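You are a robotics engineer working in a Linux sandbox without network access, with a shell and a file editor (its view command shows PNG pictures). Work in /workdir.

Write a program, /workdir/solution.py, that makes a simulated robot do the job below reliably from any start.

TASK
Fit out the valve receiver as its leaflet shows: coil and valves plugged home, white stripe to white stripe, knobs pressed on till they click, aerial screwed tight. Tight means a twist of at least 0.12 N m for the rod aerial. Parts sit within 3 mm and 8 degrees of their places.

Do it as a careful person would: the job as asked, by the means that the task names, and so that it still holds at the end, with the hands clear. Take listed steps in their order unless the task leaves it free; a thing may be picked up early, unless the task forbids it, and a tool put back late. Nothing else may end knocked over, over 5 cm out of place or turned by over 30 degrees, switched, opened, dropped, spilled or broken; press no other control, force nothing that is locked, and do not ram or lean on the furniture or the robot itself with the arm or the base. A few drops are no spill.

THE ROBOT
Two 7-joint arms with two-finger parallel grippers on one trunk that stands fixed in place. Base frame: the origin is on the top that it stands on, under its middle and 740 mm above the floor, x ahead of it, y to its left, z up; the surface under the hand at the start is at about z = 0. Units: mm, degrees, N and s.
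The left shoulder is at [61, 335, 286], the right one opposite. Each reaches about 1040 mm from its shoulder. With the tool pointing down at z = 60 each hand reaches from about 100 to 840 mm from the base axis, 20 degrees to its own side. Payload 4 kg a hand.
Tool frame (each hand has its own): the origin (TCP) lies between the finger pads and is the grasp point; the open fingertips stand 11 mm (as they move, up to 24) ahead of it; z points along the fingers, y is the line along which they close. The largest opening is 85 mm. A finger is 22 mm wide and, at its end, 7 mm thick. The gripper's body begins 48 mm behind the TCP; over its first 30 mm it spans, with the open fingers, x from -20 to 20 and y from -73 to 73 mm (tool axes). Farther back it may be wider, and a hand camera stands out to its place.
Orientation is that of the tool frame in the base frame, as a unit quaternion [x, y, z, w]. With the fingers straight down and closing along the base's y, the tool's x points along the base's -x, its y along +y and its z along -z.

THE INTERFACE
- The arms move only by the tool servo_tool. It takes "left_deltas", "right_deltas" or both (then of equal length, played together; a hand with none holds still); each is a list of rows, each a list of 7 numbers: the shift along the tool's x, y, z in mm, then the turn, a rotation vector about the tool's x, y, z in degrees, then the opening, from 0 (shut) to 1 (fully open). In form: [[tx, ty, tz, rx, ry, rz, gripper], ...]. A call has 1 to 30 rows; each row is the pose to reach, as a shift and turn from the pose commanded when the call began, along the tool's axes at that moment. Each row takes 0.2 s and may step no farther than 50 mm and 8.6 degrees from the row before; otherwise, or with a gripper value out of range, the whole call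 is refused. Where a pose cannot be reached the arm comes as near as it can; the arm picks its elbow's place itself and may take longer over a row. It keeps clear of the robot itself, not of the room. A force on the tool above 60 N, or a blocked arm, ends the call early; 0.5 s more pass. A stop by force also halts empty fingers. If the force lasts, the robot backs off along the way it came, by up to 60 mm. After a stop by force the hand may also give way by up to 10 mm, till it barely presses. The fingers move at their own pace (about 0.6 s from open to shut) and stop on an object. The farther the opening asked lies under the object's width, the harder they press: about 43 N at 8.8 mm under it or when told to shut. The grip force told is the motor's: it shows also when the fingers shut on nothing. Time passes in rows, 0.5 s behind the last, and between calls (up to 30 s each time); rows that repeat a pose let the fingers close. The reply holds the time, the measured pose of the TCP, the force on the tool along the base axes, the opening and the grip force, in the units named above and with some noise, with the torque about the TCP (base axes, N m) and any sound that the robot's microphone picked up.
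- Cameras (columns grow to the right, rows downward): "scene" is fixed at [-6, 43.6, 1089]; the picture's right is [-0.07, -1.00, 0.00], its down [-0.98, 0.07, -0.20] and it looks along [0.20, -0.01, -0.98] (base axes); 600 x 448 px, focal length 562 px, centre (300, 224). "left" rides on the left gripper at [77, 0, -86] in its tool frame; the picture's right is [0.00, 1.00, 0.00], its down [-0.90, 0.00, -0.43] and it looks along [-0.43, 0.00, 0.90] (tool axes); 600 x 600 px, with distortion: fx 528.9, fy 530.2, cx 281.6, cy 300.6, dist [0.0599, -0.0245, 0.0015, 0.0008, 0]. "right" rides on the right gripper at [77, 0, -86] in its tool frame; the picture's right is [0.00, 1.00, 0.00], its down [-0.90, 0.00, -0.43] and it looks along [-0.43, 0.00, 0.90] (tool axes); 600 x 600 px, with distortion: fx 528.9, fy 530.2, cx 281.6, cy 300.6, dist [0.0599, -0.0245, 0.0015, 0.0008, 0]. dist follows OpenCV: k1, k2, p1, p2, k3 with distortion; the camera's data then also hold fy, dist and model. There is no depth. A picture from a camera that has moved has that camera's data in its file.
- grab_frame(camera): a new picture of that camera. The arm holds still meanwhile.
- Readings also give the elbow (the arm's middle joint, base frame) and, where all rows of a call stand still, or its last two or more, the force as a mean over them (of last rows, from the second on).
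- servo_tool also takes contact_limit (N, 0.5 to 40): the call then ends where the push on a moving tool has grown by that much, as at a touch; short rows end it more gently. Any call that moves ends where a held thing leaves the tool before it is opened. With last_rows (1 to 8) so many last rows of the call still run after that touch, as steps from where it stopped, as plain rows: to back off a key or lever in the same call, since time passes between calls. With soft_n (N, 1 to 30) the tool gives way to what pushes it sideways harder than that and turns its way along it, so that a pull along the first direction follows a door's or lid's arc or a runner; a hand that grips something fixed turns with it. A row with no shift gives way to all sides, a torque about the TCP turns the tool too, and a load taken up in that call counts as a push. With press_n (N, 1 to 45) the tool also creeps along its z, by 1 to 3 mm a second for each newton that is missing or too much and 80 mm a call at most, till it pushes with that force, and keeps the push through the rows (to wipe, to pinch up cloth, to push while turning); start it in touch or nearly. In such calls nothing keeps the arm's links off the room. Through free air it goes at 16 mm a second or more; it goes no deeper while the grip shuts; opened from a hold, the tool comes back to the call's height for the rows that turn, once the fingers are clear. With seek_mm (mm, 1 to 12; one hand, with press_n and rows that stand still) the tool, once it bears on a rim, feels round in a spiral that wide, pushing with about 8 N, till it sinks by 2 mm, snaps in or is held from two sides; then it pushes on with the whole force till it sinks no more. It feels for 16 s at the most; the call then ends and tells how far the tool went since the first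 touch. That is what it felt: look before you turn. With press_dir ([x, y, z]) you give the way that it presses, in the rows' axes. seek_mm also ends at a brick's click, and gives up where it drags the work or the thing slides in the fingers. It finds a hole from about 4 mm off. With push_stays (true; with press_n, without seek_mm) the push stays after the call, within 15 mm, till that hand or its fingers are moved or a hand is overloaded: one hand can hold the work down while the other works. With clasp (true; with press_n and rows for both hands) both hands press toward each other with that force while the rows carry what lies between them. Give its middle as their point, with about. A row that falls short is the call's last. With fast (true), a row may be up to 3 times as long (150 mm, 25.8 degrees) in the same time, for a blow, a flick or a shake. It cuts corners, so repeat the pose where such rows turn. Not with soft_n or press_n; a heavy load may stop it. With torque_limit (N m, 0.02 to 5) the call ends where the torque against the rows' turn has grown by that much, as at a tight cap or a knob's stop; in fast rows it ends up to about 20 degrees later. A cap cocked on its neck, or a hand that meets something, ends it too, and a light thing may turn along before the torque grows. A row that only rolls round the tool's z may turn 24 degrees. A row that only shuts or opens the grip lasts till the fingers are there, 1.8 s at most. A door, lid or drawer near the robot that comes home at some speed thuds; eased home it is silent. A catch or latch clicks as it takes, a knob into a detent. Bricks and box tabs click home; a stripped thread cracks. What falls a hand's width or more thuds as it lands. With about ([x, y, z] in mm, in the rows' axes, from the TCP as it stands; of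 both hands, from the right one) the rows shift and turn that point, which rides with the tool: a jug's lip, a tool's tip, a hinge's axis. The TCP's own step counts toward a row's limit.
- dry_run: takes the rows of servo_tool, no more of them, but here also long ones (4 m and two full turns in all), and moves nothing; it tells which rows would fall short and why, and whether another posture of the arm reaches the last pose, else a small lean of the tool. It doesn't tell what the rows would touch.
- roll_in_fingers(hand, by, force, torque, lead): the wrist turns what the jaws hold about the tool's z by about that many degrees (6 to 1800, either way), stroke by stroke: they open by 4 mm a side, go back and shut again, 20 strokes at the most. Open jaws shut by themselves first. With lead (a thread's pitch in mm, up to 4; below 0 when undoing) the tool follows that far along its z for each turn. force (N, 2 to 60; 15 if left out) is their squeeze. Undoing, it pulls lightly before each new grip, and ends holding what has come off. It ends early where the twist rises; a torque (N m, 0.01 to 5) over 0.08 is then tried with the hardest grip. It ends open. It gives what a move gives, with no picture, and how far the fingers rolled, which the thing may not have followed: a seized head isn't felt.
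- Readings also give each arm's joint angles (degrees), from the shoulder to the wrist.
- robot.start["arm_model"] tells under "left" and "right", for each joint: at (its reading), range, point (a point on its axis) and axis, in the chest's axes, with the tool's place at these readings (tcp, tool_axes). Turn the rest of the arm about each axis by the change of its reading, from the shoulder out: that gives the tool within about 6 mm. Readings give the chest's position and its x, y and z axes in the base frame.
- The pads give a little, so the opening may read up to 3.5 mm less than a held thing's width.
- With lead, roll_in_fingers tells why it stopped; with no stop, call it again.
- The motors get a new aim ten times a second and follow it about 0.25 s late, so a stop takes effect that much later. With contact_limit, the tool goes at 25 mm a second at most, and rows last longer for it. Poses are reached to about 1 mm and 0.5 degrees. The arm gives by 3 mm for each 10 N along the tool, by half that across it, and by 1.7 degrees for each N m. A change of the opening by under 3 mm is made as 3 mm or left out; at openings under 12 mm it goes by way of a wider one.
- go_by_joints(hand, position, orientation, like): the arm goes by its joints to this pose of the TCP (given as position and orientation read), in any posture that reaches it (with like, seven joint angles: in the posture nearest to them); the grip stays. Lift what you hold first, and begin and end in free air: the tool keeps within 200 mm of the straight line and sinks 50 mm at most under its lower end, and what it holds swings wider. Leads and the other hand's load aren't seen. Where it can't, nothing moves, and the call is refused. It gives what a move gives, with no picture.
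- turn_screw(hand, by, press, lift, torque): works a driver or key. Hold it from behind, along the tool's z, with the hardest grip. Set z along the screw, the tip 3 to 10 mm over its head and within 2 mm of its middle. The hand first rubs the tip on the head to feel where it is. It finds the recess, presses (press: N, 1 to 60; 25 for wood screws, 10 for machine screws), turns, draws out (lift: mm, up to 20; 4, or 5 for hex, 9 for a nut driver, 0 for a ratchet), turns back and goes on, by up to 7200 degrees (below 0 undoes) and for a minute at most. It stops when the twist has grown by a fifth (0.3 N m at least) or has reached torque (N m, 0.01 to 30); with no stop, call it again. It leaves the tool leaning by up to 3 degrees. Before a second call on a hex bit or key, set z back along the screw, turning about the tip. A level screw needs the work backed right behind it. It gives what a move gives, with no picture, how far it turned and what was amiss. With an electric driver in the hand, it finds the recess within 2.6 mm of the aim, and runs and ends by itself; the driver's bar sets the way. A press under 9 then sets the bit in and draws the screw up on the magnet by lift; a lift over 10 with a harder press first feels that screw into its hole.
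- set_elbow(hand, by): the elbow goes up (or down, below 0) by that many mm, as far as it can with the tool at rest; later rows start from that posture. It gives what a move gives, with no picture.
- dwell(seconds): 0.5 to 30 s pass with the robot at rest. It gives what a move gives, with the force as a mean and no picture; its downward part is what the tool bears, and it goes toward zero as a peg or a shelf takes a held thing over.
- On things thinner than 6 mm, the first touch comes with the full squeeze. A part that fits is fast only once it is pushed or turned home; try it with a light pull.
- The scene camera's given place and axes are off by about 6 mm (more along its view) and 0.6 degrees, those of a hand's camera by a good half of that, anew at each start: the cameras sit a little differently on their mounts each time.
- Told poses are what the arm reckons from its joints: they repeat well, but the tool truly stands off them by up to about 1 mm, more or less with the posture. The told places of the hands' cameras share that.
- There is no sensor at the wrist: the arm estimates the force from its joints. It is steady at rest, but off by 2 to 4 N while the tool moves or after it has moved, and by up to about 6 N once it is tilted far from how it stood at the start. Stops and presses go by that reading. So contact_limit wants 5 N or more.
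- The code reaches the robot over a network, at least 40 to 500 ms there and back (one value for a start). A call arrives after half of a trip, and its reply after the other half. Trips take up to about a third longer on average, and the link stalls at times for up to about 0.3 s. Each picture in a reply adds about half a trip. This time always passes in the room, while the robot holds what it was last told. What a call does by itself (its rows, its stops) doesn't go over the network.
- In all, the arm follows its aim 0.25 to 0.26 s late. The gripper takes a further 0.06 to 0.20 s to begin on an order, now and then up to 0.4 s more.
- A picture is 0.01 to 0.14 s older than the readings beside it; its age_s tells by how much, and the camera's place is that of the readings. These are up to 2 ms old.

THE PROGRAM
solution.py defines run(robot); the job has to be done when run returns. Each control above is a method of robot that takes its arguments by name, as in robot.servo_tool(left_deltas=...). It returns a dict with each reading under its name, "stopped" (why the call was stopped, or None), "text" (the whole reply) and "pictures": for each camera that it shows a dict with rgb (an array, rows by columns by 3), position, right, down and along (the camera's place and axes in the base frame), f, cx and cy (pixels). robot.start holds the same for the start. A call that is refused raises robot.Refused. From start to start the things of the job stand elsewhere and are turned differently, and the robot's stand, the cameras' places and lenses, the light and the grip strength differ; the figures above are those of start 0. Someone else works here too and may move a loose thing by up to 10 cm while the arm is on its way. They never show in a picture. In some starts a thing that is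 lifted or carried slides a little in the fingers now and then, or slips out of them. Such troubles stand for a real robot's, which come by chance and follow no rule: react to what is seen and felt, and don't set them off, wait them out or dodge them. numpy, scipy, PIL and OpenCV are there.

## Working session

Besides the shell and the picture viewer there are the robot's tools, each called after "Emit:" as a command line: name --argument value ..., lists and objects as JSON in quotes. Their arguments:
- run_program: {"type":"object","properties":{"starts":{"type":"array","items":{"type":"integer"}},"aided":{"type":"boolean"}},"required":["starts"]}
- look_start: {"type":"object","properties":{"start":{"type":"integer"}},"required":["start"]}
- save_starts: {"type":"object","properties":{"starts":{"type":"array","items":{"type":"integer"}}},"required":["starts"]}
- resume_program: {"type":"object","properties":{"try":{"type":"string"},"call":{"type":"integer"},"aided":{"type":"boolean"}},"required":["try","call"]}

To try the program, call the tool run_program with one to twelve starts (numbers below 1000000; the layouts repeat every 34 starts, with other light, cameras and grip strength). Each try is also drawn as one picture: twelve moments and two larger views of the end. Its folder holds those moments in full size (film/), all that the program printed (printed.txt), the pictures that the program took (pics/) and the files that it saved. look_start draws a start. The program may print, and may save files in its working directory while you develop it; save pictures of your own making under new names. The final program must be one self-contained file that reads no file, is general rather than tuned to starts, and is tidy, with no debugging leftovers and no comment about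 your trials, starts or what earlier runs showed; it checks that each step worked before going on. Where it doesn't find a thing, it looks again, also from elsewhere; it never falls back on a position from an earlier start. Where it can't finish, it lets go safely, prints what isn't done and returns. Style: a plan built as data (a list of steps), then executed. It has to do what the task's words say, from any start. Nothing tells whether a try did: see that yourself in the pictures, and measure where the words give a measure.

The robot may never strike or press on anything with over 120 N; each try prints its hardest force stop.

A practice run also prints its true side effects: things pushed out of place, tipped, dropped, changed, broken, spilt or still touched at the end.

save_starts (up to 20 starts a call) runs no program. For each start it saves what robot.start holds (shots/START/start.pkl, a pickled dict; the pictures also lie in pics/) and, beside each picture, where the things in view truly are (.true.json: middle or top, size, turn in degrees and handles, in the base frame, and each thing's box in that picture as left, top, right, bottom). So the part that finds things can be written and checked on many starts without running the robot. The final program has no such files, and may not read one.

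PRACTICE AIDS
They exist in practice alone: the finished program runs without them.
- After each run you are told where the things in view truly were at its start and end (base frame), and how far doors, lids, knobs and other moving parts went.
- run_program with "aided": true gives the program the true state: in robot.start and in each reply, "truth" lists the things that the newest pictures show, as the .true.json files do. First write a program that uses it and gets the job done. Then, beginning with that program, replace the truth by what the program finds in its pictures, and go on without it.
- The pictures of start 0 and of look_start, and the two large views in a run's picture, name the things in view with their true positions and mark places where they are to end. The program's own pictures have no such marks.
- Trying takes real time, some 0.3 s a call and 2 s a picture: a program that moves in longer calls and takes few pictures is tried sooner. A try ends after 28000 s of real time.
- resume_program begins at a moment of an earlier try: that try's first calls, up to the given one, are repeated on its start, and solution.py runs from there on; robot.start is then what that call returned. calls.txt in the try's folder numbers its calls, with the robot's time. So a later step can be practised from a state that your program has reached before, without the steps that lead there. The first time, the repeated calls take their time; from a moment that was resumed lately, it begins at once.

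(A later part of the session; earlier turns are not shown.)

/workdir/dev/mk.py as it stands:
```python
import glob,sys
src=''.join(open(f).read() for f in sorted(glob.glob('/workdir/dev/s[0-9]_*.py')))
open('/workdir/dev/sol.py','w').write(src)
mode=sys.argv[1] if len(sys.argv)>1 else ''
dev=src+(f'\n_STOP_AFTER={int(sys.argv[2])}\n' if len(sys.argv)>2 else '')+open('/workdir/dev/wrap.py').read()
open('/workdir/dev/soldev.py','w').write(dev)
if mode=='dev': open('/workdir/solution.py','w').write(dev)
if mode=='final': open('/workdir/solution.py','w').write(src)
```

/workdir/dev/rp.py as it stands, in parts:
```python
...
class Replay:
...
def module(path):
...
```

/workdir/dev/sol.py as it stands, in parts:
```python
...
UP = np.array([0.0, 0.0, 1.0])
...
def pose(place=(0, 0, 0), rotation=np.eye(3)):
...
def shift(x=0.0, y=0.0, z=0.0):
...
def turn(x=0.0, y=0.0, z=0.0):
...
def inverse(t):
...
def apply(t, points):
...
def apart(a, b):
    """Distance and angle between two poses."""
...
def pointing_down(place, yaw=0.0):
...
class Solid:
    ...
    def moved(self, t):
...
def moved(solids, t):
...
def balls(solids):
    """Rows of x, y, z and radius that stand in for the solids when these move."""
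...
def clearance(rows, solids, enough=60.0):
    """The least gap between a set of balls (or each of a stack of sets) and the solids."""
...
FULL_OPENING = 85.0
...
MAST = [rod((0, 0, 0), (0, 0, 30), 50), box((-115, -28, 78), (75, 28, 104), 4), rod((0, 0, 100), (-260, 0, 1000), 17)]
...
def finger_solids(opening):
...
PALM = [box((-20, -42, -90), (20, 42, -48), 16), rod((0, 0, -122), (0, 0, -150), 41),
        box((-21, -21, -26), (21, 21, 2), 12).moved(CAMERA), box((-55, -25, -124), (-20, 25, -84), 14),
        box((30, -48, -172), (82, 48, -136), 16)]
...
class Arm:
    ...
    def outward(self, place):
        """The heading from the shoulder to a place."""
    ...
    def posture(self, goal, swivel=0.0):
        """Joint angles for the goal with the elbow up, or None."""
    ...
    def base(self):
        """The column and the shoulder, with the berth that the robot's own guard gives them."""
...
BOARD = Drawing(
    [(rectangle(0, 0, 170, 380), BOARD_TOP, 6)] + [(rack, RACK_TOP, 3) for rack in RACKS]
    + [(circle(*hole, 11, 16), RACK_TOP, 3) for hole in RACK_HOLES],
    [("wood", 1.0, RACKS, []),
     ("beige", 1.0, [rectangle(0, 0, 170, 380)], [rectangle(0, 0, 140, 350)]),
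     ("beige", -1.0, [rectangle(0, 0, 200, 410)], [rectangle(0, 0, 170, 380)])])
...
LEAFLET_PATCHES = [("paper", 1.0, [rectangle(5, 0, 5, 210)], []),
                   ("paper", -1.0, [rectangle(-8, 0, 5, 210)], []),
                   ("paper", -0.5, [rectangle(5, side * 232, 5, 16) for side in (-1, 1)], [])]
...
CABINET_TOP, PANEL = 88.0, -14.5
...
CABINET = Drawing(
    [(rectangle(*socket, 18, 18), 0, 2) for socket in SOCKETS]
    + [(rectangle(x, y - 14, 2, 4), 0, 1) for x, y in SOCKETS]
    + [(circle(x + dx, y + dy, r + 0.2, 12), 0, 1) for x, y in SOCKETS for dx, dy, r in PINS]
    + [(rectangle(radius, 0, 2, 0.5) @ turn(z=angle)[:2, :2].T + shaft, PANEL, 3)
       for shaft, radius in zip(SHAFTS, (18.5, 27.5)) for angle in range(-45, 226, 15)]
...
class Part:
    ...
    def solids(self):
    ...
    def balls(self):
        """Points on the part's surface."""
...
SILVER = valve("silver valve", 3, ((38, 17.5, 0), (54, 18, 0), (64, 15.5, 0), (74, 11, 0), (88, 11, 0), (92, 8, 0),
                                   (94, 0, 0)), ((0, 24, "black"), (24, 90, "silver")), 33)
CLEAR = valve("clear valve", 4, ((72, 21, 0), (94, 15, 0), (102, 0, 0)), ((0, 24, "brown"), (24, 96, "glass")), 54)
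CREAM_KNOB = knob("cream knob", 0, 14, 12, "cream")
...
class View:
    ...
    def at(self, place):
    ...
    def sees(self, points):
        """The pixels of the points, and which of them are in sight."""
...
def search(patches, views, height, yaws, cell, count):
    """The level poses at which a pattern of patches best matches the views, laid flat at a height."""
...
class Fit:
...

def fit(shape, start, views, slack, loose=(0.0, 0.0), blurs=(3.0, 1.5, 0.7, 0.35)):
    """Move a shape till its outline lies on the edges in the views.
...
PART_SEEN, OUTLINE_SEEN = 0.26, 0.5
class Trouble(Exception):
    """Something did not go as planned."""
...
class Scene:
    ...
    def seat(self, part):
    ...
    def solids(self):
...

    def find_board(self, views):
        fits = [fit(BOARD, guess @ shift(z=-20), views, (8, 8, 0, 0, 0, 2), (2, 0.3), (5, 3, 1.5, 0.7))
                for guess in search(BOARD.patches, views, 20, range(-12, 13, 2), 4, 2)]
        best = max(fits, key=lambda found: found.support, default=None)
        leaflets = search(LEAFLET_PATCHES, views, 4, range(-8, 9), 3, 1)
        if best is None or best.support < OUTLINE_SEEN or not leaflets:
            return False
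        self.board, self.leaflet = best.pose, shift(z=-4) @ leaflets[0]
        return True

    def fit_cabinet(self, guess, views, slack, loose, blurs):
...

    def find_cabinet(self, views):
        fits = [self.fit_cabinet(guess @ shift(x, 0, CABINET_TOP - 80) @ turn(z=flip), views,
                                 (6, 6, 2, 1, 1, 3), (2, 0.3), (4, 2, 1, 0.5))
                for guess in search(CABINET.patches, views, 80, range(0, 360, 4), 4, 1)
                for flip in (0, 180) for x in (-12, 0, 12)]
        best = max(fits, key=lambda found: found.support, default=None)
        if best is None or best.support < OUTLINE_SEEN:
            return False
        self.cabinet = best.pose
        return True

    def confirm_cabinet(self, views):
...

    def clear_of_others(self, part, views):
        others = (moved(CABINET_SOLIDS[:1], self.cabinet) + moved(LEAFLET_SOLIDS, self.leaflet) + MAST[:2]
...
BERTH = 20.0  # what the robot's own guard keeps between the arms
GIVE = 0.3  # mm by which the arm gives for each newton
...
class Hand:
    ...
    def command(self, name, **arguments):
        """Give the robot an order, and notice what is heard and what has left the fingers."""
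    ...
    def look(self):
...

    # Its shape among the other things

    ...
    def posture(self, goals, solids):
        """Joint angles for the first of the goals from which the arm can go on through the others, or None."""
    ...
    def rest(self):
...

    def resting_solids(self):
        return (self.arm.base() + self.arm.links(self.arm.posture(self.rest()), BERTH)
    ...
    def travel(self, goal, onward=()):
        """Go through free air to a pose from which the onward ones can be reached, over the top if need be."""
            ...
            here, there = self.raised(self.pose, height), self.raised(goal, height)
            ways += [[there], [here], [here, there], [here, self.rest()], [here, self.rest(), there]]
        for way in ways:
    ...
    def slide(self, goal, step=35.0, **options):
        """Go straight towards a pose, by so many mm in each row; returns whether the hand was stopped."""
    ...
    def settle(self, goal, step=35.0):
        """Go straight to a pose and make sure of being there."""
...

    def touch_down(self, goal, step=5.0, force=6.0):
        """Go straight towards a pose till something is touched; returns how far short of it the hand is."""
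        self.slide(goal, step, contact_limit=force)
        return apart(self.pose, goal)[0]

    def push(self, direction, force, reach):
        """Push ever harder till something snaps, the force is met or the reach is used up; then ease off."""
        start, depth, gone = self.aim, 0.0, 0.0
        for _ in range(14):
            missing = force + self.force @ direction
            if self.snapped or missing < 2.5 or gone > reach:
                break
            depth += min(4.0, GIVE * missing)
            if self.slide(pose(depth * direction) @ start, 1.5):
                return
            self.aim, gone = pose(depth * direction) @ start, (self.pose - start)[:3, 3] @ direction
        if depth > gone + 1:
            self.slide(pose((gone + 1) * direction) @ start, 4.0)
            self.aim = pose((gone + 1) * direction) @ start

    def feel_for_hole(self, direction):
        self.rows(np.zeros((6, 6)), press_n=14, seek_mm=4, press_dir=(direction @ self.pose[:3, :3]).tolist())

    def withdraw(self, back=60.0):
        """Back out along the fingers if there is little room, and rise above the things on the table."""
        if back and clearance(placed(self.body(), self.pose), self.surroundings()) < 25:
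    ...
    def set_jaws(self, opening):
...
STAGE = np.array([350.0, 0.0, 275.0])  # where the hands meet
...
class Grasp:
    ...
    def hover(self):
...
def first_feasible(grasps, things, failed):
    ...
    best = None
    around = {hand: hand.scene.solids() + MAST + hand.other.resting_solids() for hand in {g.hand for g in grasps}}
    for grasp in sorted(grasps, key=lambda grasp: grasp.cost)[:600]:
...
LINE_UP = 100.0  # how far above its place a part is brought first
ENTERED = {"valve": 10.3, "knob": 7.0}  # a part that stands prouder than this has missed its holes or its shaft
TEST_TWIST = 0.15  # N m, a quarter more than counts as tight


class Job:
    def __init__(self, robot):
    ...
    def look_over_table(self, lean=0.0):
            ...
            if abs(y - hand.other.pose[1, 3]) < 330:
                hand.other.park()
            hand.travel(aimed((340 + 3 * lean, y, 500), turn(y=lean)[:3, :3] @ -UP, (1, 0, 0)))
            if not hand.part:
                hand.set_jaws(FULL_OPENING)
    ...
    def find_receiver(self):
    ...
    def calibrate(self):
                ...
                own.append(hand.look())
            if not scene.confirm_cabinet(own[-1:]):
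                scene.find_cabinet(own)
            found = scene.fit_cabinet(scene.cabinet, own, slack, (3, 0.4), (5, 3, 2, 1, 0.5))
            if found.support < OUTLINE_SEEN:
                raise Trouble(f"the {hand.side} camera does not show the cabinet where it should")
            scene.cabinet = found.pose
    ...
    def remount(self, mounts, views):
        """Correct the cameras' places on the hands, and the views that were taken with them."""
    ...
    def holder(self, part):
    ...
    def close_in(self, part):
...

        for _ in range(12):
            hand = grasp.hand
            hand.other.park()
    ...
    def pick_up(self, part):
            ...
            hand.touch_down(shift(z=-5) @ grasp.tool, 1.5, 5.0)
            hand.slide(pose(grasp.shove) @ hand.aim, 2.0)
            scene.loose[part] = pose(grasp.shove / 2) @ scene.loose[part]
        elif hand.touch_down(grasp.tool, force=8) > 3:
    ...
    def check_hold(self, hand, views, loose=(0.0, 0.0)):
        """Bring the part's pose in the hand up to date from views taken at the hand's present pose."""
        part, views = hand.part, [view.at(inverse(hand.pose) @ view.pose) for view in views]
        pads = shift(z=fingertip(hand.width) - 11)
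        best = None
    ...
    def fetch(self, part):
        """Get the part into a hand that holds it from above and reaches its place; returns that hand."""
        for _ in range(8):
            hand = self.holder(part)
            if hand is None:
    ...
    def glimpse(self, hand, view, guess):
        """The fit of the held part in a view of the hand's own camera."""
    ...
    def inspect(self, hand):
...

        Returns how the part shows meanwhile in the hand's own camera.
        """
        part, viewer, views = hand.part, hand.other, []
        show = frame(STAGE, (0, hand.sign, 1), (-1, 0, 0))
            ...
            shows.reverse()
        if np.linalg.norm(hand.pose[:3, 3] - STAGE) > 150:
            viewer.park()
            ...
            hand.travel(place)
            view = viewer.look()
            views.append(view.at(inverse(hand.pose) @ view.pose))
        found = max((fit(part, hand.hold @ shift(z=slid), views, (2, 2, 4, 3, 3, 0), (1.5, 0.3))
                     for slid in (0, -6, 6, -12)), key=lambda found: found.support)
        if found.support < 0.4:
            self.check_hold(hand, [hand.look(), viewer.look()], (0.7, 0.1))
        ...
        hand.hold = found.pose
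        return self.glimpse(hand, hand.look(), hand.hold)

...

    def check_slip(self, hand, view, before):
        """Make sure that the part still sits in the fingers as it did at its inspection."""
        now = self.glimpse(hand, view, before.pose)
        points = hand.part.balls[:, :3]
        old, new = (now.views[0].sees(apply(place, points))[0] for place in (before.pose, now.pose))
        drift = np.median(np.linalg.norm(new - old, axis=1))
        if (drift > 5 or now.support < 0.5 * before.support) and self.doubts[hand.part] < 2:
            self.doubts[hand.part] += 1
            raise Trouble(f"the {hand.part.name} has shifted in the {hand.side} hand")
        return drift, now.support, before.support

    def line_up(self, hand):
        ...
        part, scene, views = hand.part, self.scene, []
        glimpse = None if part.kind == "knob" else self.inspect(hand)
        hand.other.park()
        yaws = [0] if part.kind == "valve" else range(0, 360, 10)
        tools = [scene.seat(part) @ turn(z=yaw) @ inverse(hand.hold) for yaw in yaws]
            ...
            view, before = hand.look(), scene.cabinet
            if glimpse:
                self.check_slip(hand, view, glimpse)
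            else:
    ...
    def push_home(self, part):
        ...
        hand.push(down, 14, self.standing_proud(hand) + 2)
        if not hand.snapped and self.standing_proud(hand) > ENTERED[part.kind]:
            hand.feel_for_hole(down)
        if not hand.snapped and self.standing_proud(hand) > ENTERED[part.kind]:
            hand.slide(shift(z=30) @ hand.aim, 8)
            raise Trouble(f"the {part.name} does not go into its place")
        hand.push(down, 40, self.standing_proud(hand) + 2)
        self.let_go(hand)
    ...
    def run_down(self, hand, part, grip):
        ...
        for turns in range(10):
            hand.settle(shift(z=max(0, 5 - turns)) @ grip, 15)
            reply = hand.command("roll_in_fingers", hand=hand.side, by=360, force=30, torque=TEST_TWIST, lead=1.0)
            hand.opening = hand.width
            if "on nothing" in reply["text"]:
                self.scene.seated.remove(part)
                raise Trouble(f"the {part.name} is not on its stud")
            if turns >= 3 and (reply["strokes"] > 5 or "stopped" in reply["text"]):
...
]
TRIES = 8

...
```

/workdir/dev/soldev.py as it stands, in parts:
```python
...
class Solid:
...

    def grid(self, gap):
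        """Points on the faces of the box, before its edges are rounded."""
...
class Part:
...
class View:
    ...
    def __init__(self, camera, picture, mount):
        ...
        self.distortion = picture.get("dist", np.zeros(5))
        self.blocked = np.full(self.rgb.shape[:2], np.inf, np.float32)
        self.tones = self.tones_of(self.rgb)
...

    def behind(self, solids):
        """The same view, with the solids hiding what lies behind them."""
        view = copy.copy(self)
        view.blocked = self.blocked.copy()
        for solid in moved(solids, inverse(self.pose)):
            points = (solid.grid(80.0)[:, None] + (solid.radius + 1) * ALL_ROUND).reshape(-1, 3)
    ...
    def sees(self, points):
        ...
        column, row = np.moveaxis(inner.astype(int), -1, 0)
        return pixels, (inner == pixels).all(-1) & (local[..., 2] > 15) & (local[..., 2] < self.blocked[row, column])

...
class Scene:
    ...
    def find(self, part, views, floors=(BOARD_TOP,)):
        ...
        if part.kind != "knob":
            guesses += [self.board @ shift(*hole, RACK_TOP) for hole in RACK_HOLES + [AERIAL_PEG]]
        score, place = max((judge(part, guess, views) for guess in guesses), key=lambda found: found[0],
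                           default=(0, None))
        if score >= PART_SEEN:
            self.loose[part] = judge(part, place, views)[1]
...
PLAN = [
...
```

```bash
cd /workdir && cp -r dev tmp/dev_bak3 && cd tmp && cat > e4.py <<'E'
from ed import *
# --- calibration
sub('''    def clear_of_others(self, part, views):''','''    def camera_offset(self, views):
        """How far a camera that was turned over the cabinet is off its place, from where each view alone puts that."""
        guesses = [self.cabinet @ shift(x, y) for x, y in itertools.product((0, -7, 7), repeat=2)]
        places = np.array([best_of(self.fit_cabinet(guess, [view], (6, 6, 1, 0.5, 0.5, 2), (0, 0), (4, 2, 1))
                                   for guess in guesses).pose[:3, 3] for view in views])
        rows = np.vstack([np.c_[np.eye(3), -view.pose[:3, :3]] for view in views])
        middle, offset = np.split(np.linalg.lstsq(rows, (places - places.mean(0)).ravel(), rcond=0.01)[0], 2)
        self.cabinet = pose(places.mean(0) + middle, self.cabinet[:3, :3])
        return pose(offset)

    def clear_of_others(self, part, views):''')
sub('''def fit(shape, start, views, slack,''','''def best_of(fits):
    return max(fits, key=lambda found: found.support, default=Fit(None, 0.0, [], {}))


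def fit(shape, start, views, slack,''')
func('find_board','''
    def find_board(self, views):
        best = best_of(fit(BOARD, guess @ shift(z=-20), views, (8, 8, 0, 0, 0, 2), (2, 0.3), (5, 3, 1.5, 0.7))
                       for guess in search(BOARD.patches, views, 20, range(-12, 13, 2), 4, 2))
        leaflets = search(LEAFLET_PATCHES, views, 4, range(-8, 9), 3, 1)
        if best.support < OUTLINE_SEEN or not leaflets:
            return False
        self.board, self.leaflet = best.pose, shift(z=-4) @ leaflets[0]
        return True
''')
func('find_cabinet','''
    def find_cabinet(self, views):
        best = best_of(self.fit_cabinet(guess @ shift(x, 0, CABINET_TOP - 80) @ turn(z=flip), views,
                                        (6, 6, 2, 1, 1, 3), (2, 0.3), (4, 2, 1, 0.5))
                       for guess in search(CABINET.patches, views, 80, range(0, 360, 4), 4, 1)
                       for flip in (0, 180) for x in (-12, 0, 12))
        if best.support >= OUTLINE_SEEN:
            self.cabinet = best.pose
        return best.support >= OUTLINE_SEEN
''')
sub('''            if not scene.confirm_cabinet(own[-1:]):
                scene.find_cabinet(own)
            found = scene.fit_cabinet(scene.cabinet, own, slack, (3, 0.4), (5, 3, 2, 1, 0.5))
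            if found.support < OUTLINE_SEEN:
                raise''','''            own = self.remount({hand.side: scene.camera_offset(own)}, own)
            found = scene.fit_cabinet(scene.cabinet, own, slack, (3, 0.4), (3, 2, 1, 0.5))
            if found.support < OUTLINE_SEEN:
                hand.mount = np.eye(4)
                self.find_receiver()
                raise''')

# --- touching and pushing
func('touch_down','''
    def touch_down(self, goal, step=5.0, force=6.0):
        """Go straight towards a pose till the same touch is felt twice; returns how far short of it the hand is."""
        for tries in range(5):
            before = self.pose
            if not self.slide(goal, step, contact_limit=force) or (tries and apart(before, self.pose)[0] < 2):
                break
        return apart(self.pose, goal)[0]
''')
func('push','''
    def push(self, direction, force, reach):
        """Push ever harder till something snaps, the force is met or the reach is used up; then ease off.

        The arm bends aside under the load, so the aim yields to what is felt across the push.
        """
        start, offset, gone = self.aim, np.zeros(3), 0.0
        for _ in range(14):
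            missing, across = force + self.force @ direction, self.force - (self.force @ direction) * direction
            if self.snapped or missing < 2.5 or gone > reach:
                break
            offset += min(4.0, GIVE * missing) * direction + GIVE / 2 * across * (np.linalg.norm(across) > 3.5)
            if self.slide(pose(offset) @ start, 1.5):
                return
            self.aim, gone = pose(offset) @ start, (self.pose - start)[:3, 3] @ direction
        if offset @ direction > gone + 1:
            eased = pose((gone + 1) * direction) @ start
            self.slide(eased, 4.0)
            self.aim = eased
''')
sub('''            hand.slide(pose(grasp.shove) @ hand.aim, 2.0)
''','''            hand.press_along(grasp.shove, 8.0)
''')
sub('''    def feel_for_hole(self''','''    def press_along(self, move, force):
        """From a touch below the fingertips, press on with a force and move sideways."""
        pressed = shift(z=-GIVE * force) @ self.aim
        self.slide(pressed, 1.0)
        self.aim = pressed
        self.slide(pose(move) @ pressed, 2.0)

    def feel_for_hole(self''')

# --- parking
func('rest','''
    def rests(self):
        """Poses in which the hand can wait beside the board, the usual one first."""
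        board, side = (shift(340), 330) if self.scene.board is None else (self.scene.board, 420)
        places = apply(board, [(x, side * self.sign, z) for x, z in ((-10, 330), (170, 330), (170, 450), (-130, 450))])
        return [pointing_down(place, self.arm.outward(place)) for place in places]
''')
func('resting_solids','''
    def solids_at(self, place):
        """The hand and the arm's links as they would be at a pose."""
        joints = self.arm.posture(place)
        links = [] if joints is None else self.arm.links(joints, BERTH / 2)
        return links + moved(finger_solids(FULL_OPENING) + PALM, place)
''')
sub('''[here, self.rest()], [here, self.rest(), there]]''','''[here, self.rests()[0]], [here, self.rests()[0], there]]''')
func('park','''
    def park(self, goals=()):
        """Wait at the side, leaving room for the other hand to go to its goals."""
        rests = self.rests()
        if goals:
            needed = balls([solid for goal in goals for solid in self.other.solids_at(goal)])
            rests.sort(key=lambda rest: -clearance(needed, self.solids_at(rest), 40.0))
        if apart(self.pose, rests[0])[0] > 20:
            self.travel(rests[0])
''')
sub('''    around = {hand: hand.scene.solids() + MAST + hand.other.resting_solids() for hand in {g.hand for g in grasps}}''',
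    '''    around = {hand: hand.scene.solids() + MAST + hand.other.arm.base() for hand in {grasp.hand for grasp in grasps}}''')
sub('''            hand.other.park()
            hand.set_jaws(grasp.opening)
''','''            hand.other.park([grasp.hover(), grasp.tool])
            hand.set_jaws(grasp.opening)
''')
sub('''        for _ in range(8):
            hand = self.holder(part)''','''        for _ in range(12):
            hand = self.holder(part)''')

# --- inspection and slip
sub('''        if np.linalg.norm(hand.pose[:3, 3] - STAGE) > 150:''','''        if max(np.linalg.norm(each.pose[:3, 3] - STAGE) for each in self.hands) > 150:''')
sub('''            view = viewer.look()
            views.append(view.at(inverse(hand.pose) @ view.pose))
        found = max((fit(part, hand.hold @ shift(z=slid), views, (2, 2, 4, 3, 3, 0), (1.5, 0.3))
                     for slid in (0, -6, 6, -12)), key=lambda found: found.support)
''','''            own = own or hand.carried(hand.look())
            views.append(hand.carried(viewer.look()))
        found = best_of(fit(part, hand.hold @ shift(z=slid), views, (2, 2, 20, 3, 3, 0), (1.5, 0.3))
                        for slid in (0, -6, 6, -12))
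''')
sub('''        part, viewer, views = hand.part, hand.other, []''','''        part, viewer, own, views = hand.part, hand.other, None, []''')
sub('''        return self.glimpse(hand, hand.look(), hand.hold)''','''        return glimpse(part, hand.hold, own)''')
sub('''        Returns how the part shows meanwhile in the hand's own camera.''','''        Returns how the part showed at the outset in the hand's own camera.''')
func('glimpse','')
sub('''class Job:''','''def glimpse(part, hold, view):
    """The fit of a held part in one view of the hand's own camera."""
    return fit(part, hold, [view], (2, 2, 2, 2, 2, 0))


class Job:''')
sub('''    # Its shape among the other things''','''    def carried(self, view):
        """The view as it stands to the tool."""
        return view.at(inverse(self.pose) @ view.pose)

    # Its shape among the other things''')
sub('''[view.at(inverse(hand.pose) @ view.pose) for view in views]
        pads''','''[hand.carried(view) for view in views]
        pads''')
func('check_slip','''
    def check_slip(self, hand, view, before):
        """Make sure that the part's foot still shows where it did at its inspection."""
        now = glimpse(hand.part, before.pose, hand.carried(view))
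        old, new = (found.views[0].sees(found.pose[None, :3, 3])[0] for found in (before, now))
        moved_by = np.linalg.norm(new - old)
        if (moved_by > 2.3 or now.support < 0.5 * before.support) and self.doubts[hand.part] < 3:
            self.doubts[hand.part] += 1
            raise Trouble(f"the {hand.part.name} has shifted in the {hand.side} hand")
        return moved_by, now.support, before.support
''')
sub('''        glimpse = None if part.kind == "knob" else self.inspect(hand)
        hand.other.park()
''','''        inspected = None if part.kind == "knob" else self.inspect(hand)
        hand.other.park([pointing_down(apply(scene.seat(part), rise * UP)) for rise in (60, 60 + LINE_UP)])
''')
sub('''            if glimpse:
                self.check_slip(hand, view, glimpse)''','''            if inspected:
                self.check_slip(hand, view, inspected)''')

# --- insertion
sub('''ENTERED = {"valve": 10.3, "knob": 7.0}  # a part that stands prouder than this has missed its holes or its shaft
''','''ENTERED = {"valve": 10.0, "knob": 7.0}  # a part that stands prouder than this has missed its holes or its shaft
STANDS = 6.0  # a part that is in this far stands by itself
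''')
sub('''        if not hand.snapped and self.standing_proud(hand) > ENTERED[part.kind]:
            hand.slide(shift(z=30) @ hand.aim, 8)
            raise Trouble(f"the {part.name} does not go into its place")
        hand.push(down, 40, self.standing_proud(hand) + 2)
        self.let_go(hand)
''','''        if self.standing_proud(hand) < ENTERED[part.kind]:
            hand.push(down, 40, self.standing_proud(hand) + 2)
        if not hand.snapped:
            self.check_hold(hand, [hand.look()])
            if self.standing_proud(hand) > STANDS:
                hand.slide(shift(z=30) @ hand.aim, 8)
                raise Trouble(f"the {part.name} does not go into its place")
        self.let_go(hand)
''')
sub('''((0, 24, "black"), (24, 90, "silver")), 33)''','''((0, 24, "black"), (24, 90, "silver")), 41)''')
sub('''(24, 96, "glass")), 54)''','''(24, 96, "glass")), 58)''')

# --- aerial
sub('''            hand.settle(shift(z=max(0, 5 - turns)) @ grip, 15)
            reply = hand.command("roll_in_fingers", hand=hand.side, by=360, force=30, torque=TEST_TWIST, lead=1.0)
            hand.opening = hand.width
''','''            hand.settle(shift(z=max(0, 5 - turns)) @ grip, 15)
            reply = hand.command("roll_in_fingers", hand=hand.side, by=360, force=30, torque=ROLL_TWIST, lead=1.0)
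            hand.opening = hand.width
            if apart(hand.pose, grip)[1] > 100:
                hand.slide(hand.aim @ turn(z=math.copysign(90, hand.joints[6])))
''')
sub('''TEST_TWIST = 0.15  # N m, a quarter more than counts as tight''','''ROLL_TWIST = 0.17  # N m at which the aerial has run down its thread
TEST_TWIST = 0.15  # N m, a quarter more than counts as tight''')
sub('TRIES = 8','TRIES = 12')
E
python e4.py && cd .. && python dev/mk.py && grep -n "rest()" dev/s[0-9]*.py; cat tmp/t28.py | head -30
```

```text
import sys; sys.path.insert(0,'dev')
from rp import *
import sol
for d,upto in (('runs/023_start6',19),('runs/023_start0',26)):
    m,F=fits(d,upto,lambda k,s,fn:'calibrate' in fn and 'confirm' not in fn)
    f=F[-1]; print(d,[(x[0],round(x[4].support,2)) for x in F], m._six(f[4].pose), [m._six(x) for x in f[4].mounts.values()])
    for v in f[5]:
        r=sol.fit(m.CABINET,f[3],[v],(5,5,3,1,1,2),(0,0),(5,3,1.5,0.7,0.35)); print('  ',round(r.support,2),m._six(r.pose))
```

```bash
cd /workdir/tmp && cat > e5.py <<'E'
from ed import *
sub('''    def grid(self, gap):''','''    def hides(self, points):
        """Which of the points lie behind the box, seen from the origin."""
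        eye, ways = inverse(self.pose)[:3, 3], points @ self.pose[:3, :3] + 1e-9
        enter, leave = ((side * np.sign(ways) * (self.half + self.radius) - eye) / ways for side in (-1, 1))
        return np.maximum(enter.max(-1), 0) < np.minimum(leave.min(-1), 1)

    def grid(self, gap):''')
sub('''        self.blocked = np.full(self.rgb.shape[:2], np.inf, np.float32)''','''        self.blocked, self.walls = np.full(self.rgb.shape[:2], np.inf, np.float32), []''')
sub('''    def behind(self, solids):
        """The same view, with the solids hiding what lies behind them."""
        view = copy.copy(self)
        view.blocked = self.blocked.copy()
''','''    def behind(self, solids, walls=()):
        """The same view, with small solids and large walls hiding what lies behind them."""
        view = copy.copy(self)
        view.blocked, view.walls = self.blocked.copy(), self.walls + moved(walls, inverse(self.pose))
''')
sub('''        return pixels, (inner == pixels).all(-1) & (local[..., 2] > 15) & (local[..., 2] < self.blocked[row, column])''',
'''        seen = (inner == pixels).all(-1) & (local[..., 2] > 15) & (local[..., 2] < self.blocked[row, column])
        for wall in self.walls:
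            seen &= ~wall.hides(local)
        return pixels, seen''')
func('clear_of_others','''
    def clear_of_others(self, part, views):
        walls = moved(CABINET_SOLIDS[:1], self.cabinet) + moved(LEAFLET_SOLIDS, self.leaflet)
        return [view.behind(MAST[:2] + self.part_solids(part), walls) for view in views]
''')
sub('''            guesses += [self.board @ shift(*hole, RACK_TOP) for hole in RACK_HOLES + [AERIAL_PEG]]
''','''            guesses += [self.board @ shift(*hole, RACK_TOP) for hole in RACK_HOLES + [AERIAL_PEG]]
        if max(floors) > BOARD_TOP:
            guesses.append(self.seat(part) @ shift(z=5))
''')
E
python e5.py && cd .. && python dev/mk.py && cat > tmp/t33.py <<'E'
import sys; sys.path.insert(0,'dev')
from rp import *
np.set_printoptions(suppress=True,precision=1,linewidth=200)
for s in sys.argv[1:]:
    d=f'runs/023_start{s}'
    m=module('dev/soldev.py'); m._bi=types.SimpleNamespace(print=lambda *a:None); del m.PLAN[2:]
    f0=m.Scene.camera_offset; m.Scene.camera_offset=lambda S,V:(lambda r:(print('  offset',r[:3,3],end=''),r)[1])(f0(S,V))
    g0=m.Scene.fit_cabinet
    def g(S,guess,V,sl,lo,bl):
        r=g0(S,guess,V,sl,lo,bl)
        if lo==(3,0.4): print(f' sup {r.support:.2f}',end='')
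        return r
    m.Scene.fit_cabinet=g
    R=Replay(d)
    try: m.run(R,save=False)
    except End: pass
    print('\n',s,'new',*[m._six(h.mount) for h in m.JOB[0].hands],'old',*[m._six(x) for x in pickle.load(open(d+'/rec.pkl','rb'))['mounts']],[l for l in m._LOG if 'TROUBLE' in l][:1])
E
(python tmp/t33.py 0 1 2 3 > tmp/o1.txt 2>&1 & python tmp/t33.py 6 9 17 30 > tmp/o2.txt 2>&1; wait); cat tmp/o1.txt tmp/o2.txt | sed -E 's/ +/ /g; s/\[ /[/g; s/ \]/]/g'
```

```text
 offset [0.6 -0.1 -0.1] sup 0.83 offset [-0.2 6.2 3.] sup 0.86 sup 0.76
 0 new [-2. 0.3 3.8 0.5 0.6 -0.3] [0.4 2.9 8. -0.2 -0.1 -0.1] old [-0.6 1.6 -0.9 0.3 0.3 0.2] [0. 0. 0. 0. 0. 0.] []
 offset [2.9 0.1 0.1] sup 0.87 offset [0.8 3.6 1.7] sup 0.88 sup 0.85
 1 new [2.1 1.5 -1.2 0.2 0.2 -0.] [0.7 -0.9 9.9 -0.2 0. -0.1] old [2.1 1.5 -1.1 0.2 0.2 -0.] [0.7 -0.9 9.9 -0.2 0. -0.1] []
 offset [-0.3 0.4 0.2] sup 0.85 offset [0.7 -0.1 -0.] sup 0.78 sup 0.75
 2 new [-0.7 0.4 2.4 0.2 0.1 0.] [0.2 -1.5 6.1 0.3 0.1 0.1] old [-0.7 0.5 2.4 0.2 0.1 0.] [0.2 -1.5 6.1 0.3 0.1 0.1] []
 offset [1.8 1.5 0.7] sup 0.81 offset [0.8 0.2 0.1] sup 0.78 sup 0.78
 3 new [0.2 1.6 -2.6 -0.3 0.3 0.1] [0.3 -1. 1.7 -0.1 0.2 -0.2] old [0.2 1.6 -2.6 -0.3 0.3 0.1] [0.3 -1. 1.7 -0.1 0.2 -0.2] []
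 offset [0.8 5.8 2.8] sup 0.80DIVERGED at 19 go_by_joints servo_tool

 6 new [-0. 6. 3.1 0.1 0.2 0.1] [0. 0. 0. 0. 0. 0.] old [0. 0. 0. 0. 0. 0.] [0. 0. 0. 0. 0. 0.] []
 offset [1. -0.9 -0.4] sup 0.85 offset [2. 3.2 1.5] sup 0.88 sup 0.78
 9 new [0.6 -3. 3.1 -0.1 0.1 -0.1] [2.1 3.9 2.4 0.2 -0.1 0.5] old [0.6 -3. 3.1 -0.1 0.1 -0.1] [2.1 3.9 2.4 0.2 -0.1 0.5] []
 offset [1.7 -0.5 -0.2] sup 0.85 offset [-0.8 -2.4 -1.1] sup 0.88 sup 0.74
 17 new [2.3 0.8 1.2 0.4 -0.1 -0.2] [1.3 0.6 -3.8 0.4 -0.4 -0.3] old [2.3 0.8 1.2 0.4 -0.1 -0.2] [1.3 0.6 -3.8 0.4 -0.4 -0.3] []
 offset [-0.8 -3.7 -1.8] sup 0.77 offset [0.9 1.9 0.9] sup 0.85 sup 0.74
 30 new [0. 1.1 -6. 0.6 -0.2 0.1] [2.4 1.6 3.7 0.1 -0.3 -0.2] old [0. 1.1 -6. 0.6 -0.2 0.1] [2.4 1.6 3.6 0.2 -0.3 -0.2] []
```

```bash
cd /workdir && python dev/mk.py dev && python -c "import ast;ast.parse(open('solution.py').read())" && timeout 500 python tmp/t25.py 0 9 30 2>&1 | tail -30 | cut -c1-170
```

```text
Traceback (most recent call last):
  File "/workdir/tmp/t25.py", line 21, in <module>
    J=make(s); S=J.scene; o=f'{s}'
  File "/workdir/tmp/t25.py", line 17, in make
    h.joints=h.arm.posture(h.rest()); h.pose=h.aim=h.rest()
                           ^^^^^^
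AttributeError: 'Hand' object has no attribute 'rest'. Did you mean: 'rests'?
```

```bash
cd /workdir && sed -i 's/h\.rest()/h.rests()[0]/g' tmp/t25.py && cat tmp/t25.py | head -50; timeout 500 python tmp/t25.py 0 9 30 2>&1 | tail -30 | cut -c1-220
```

```text
import sys,time,pickle; sys.path.insert(0,'dev')
from lay import *
from sol import *
KEY=dict(zip(PARTS,'coil red gold silver clear cream orange aerial'.split()))
class R: pass
def make(s):
    d=layout(s); r=R(); r.start=pickle.load(open(f'shots/{s}/start.pkl','rb')); J=Job(r); S=J.scene
    S.board=shift(*d['board']['centre'][:2])@turn(z=d['board']['yaw']+90)
    S.leaflet=shift(*d['leaf']['centre'][:2])@turn(z=d['leaf']['yaw']+90)@shift(-97)
    S.cabinet=shift(*d['cab']['centre'][:2],d['cab']['centre'][2]+39)@turn(z=d['cab']['yaw'])
    for p in PARTS:
        t=d.get(KEY[p])
        if not t: continue
        T=pose(t['centre']) if t['tilt']<30 else frame(t['centre'],heading(t['yaw']+float(__import__('os').environ.get('FLIP',-90))),UP)
        S.loose[p]=T@shift(z=-(p.length-12*(p.kind=='valve'))/2)
    for h in J.hands:
        h.joints=h.arm.posture(h.rests()[0]); h.pose=h.aim=h.rests()[0]
    return J
if __name__=='__main__':
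  for s in map(int,sys.argv[1:]):
    J=make(s); S=J.scene; o=f'{s}'
    for p in PARTS:
        if p in S.loose:
            try:
                g=J.choose_grasp(p); G=inverse(S.loose[p])@g.tool
                h=g.hand if upright(S.loose[p]) else g.hand.other
                o+=f' | {p.name[:3]} {g.hand.side[0]}{g.cost:.0f}'+('' if g.shove is None else 'S')+('' if h in J.fitters(p) and (upright(S.loose[p]) or G[2,3]<p.waist+12) else '*')
            except Trouble as e: o+=f' | {p.name[:3]} NONE'; h=J.fitters(p)[0]
        else: o+=f' | {p.name[:3]} ?'; h=J.fitters(p)[0]
        S.loose.pop(p,None); bad=0
        for az in range(0,360,30):
            G,w=crown_grip(p,az); tool=S.seat(p)@G
            try:
                roomiest(h,[tool],w+12,p,LINE_UP)
                if clearance(placed(hand_balls(round(w+12)),[shift(z=k)@tool for k in (0,40,100)]),MAST+h.arm.base()+h.other.arm.base()).min()<8: bad+=1
            except Trouble: bad+=1
        if bad: o+=f' !{bad}'
        S.seated.append(p)
    print(o,flush=True)
0 | gre r13* | red l14 | gol r9 | sil l17 | cle l10 !1 | cre l11 | ora r10 | rod r11 !1
9 | gre r9 | red r10 | gol r9 | sil l11 | cle l10 | cre l10 | ora r10 | rod r8
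30 | gre r9 | red r21S* | gol r14 | sil l12 | cle l11 | cre l12 | ora r11 | rod r7
```

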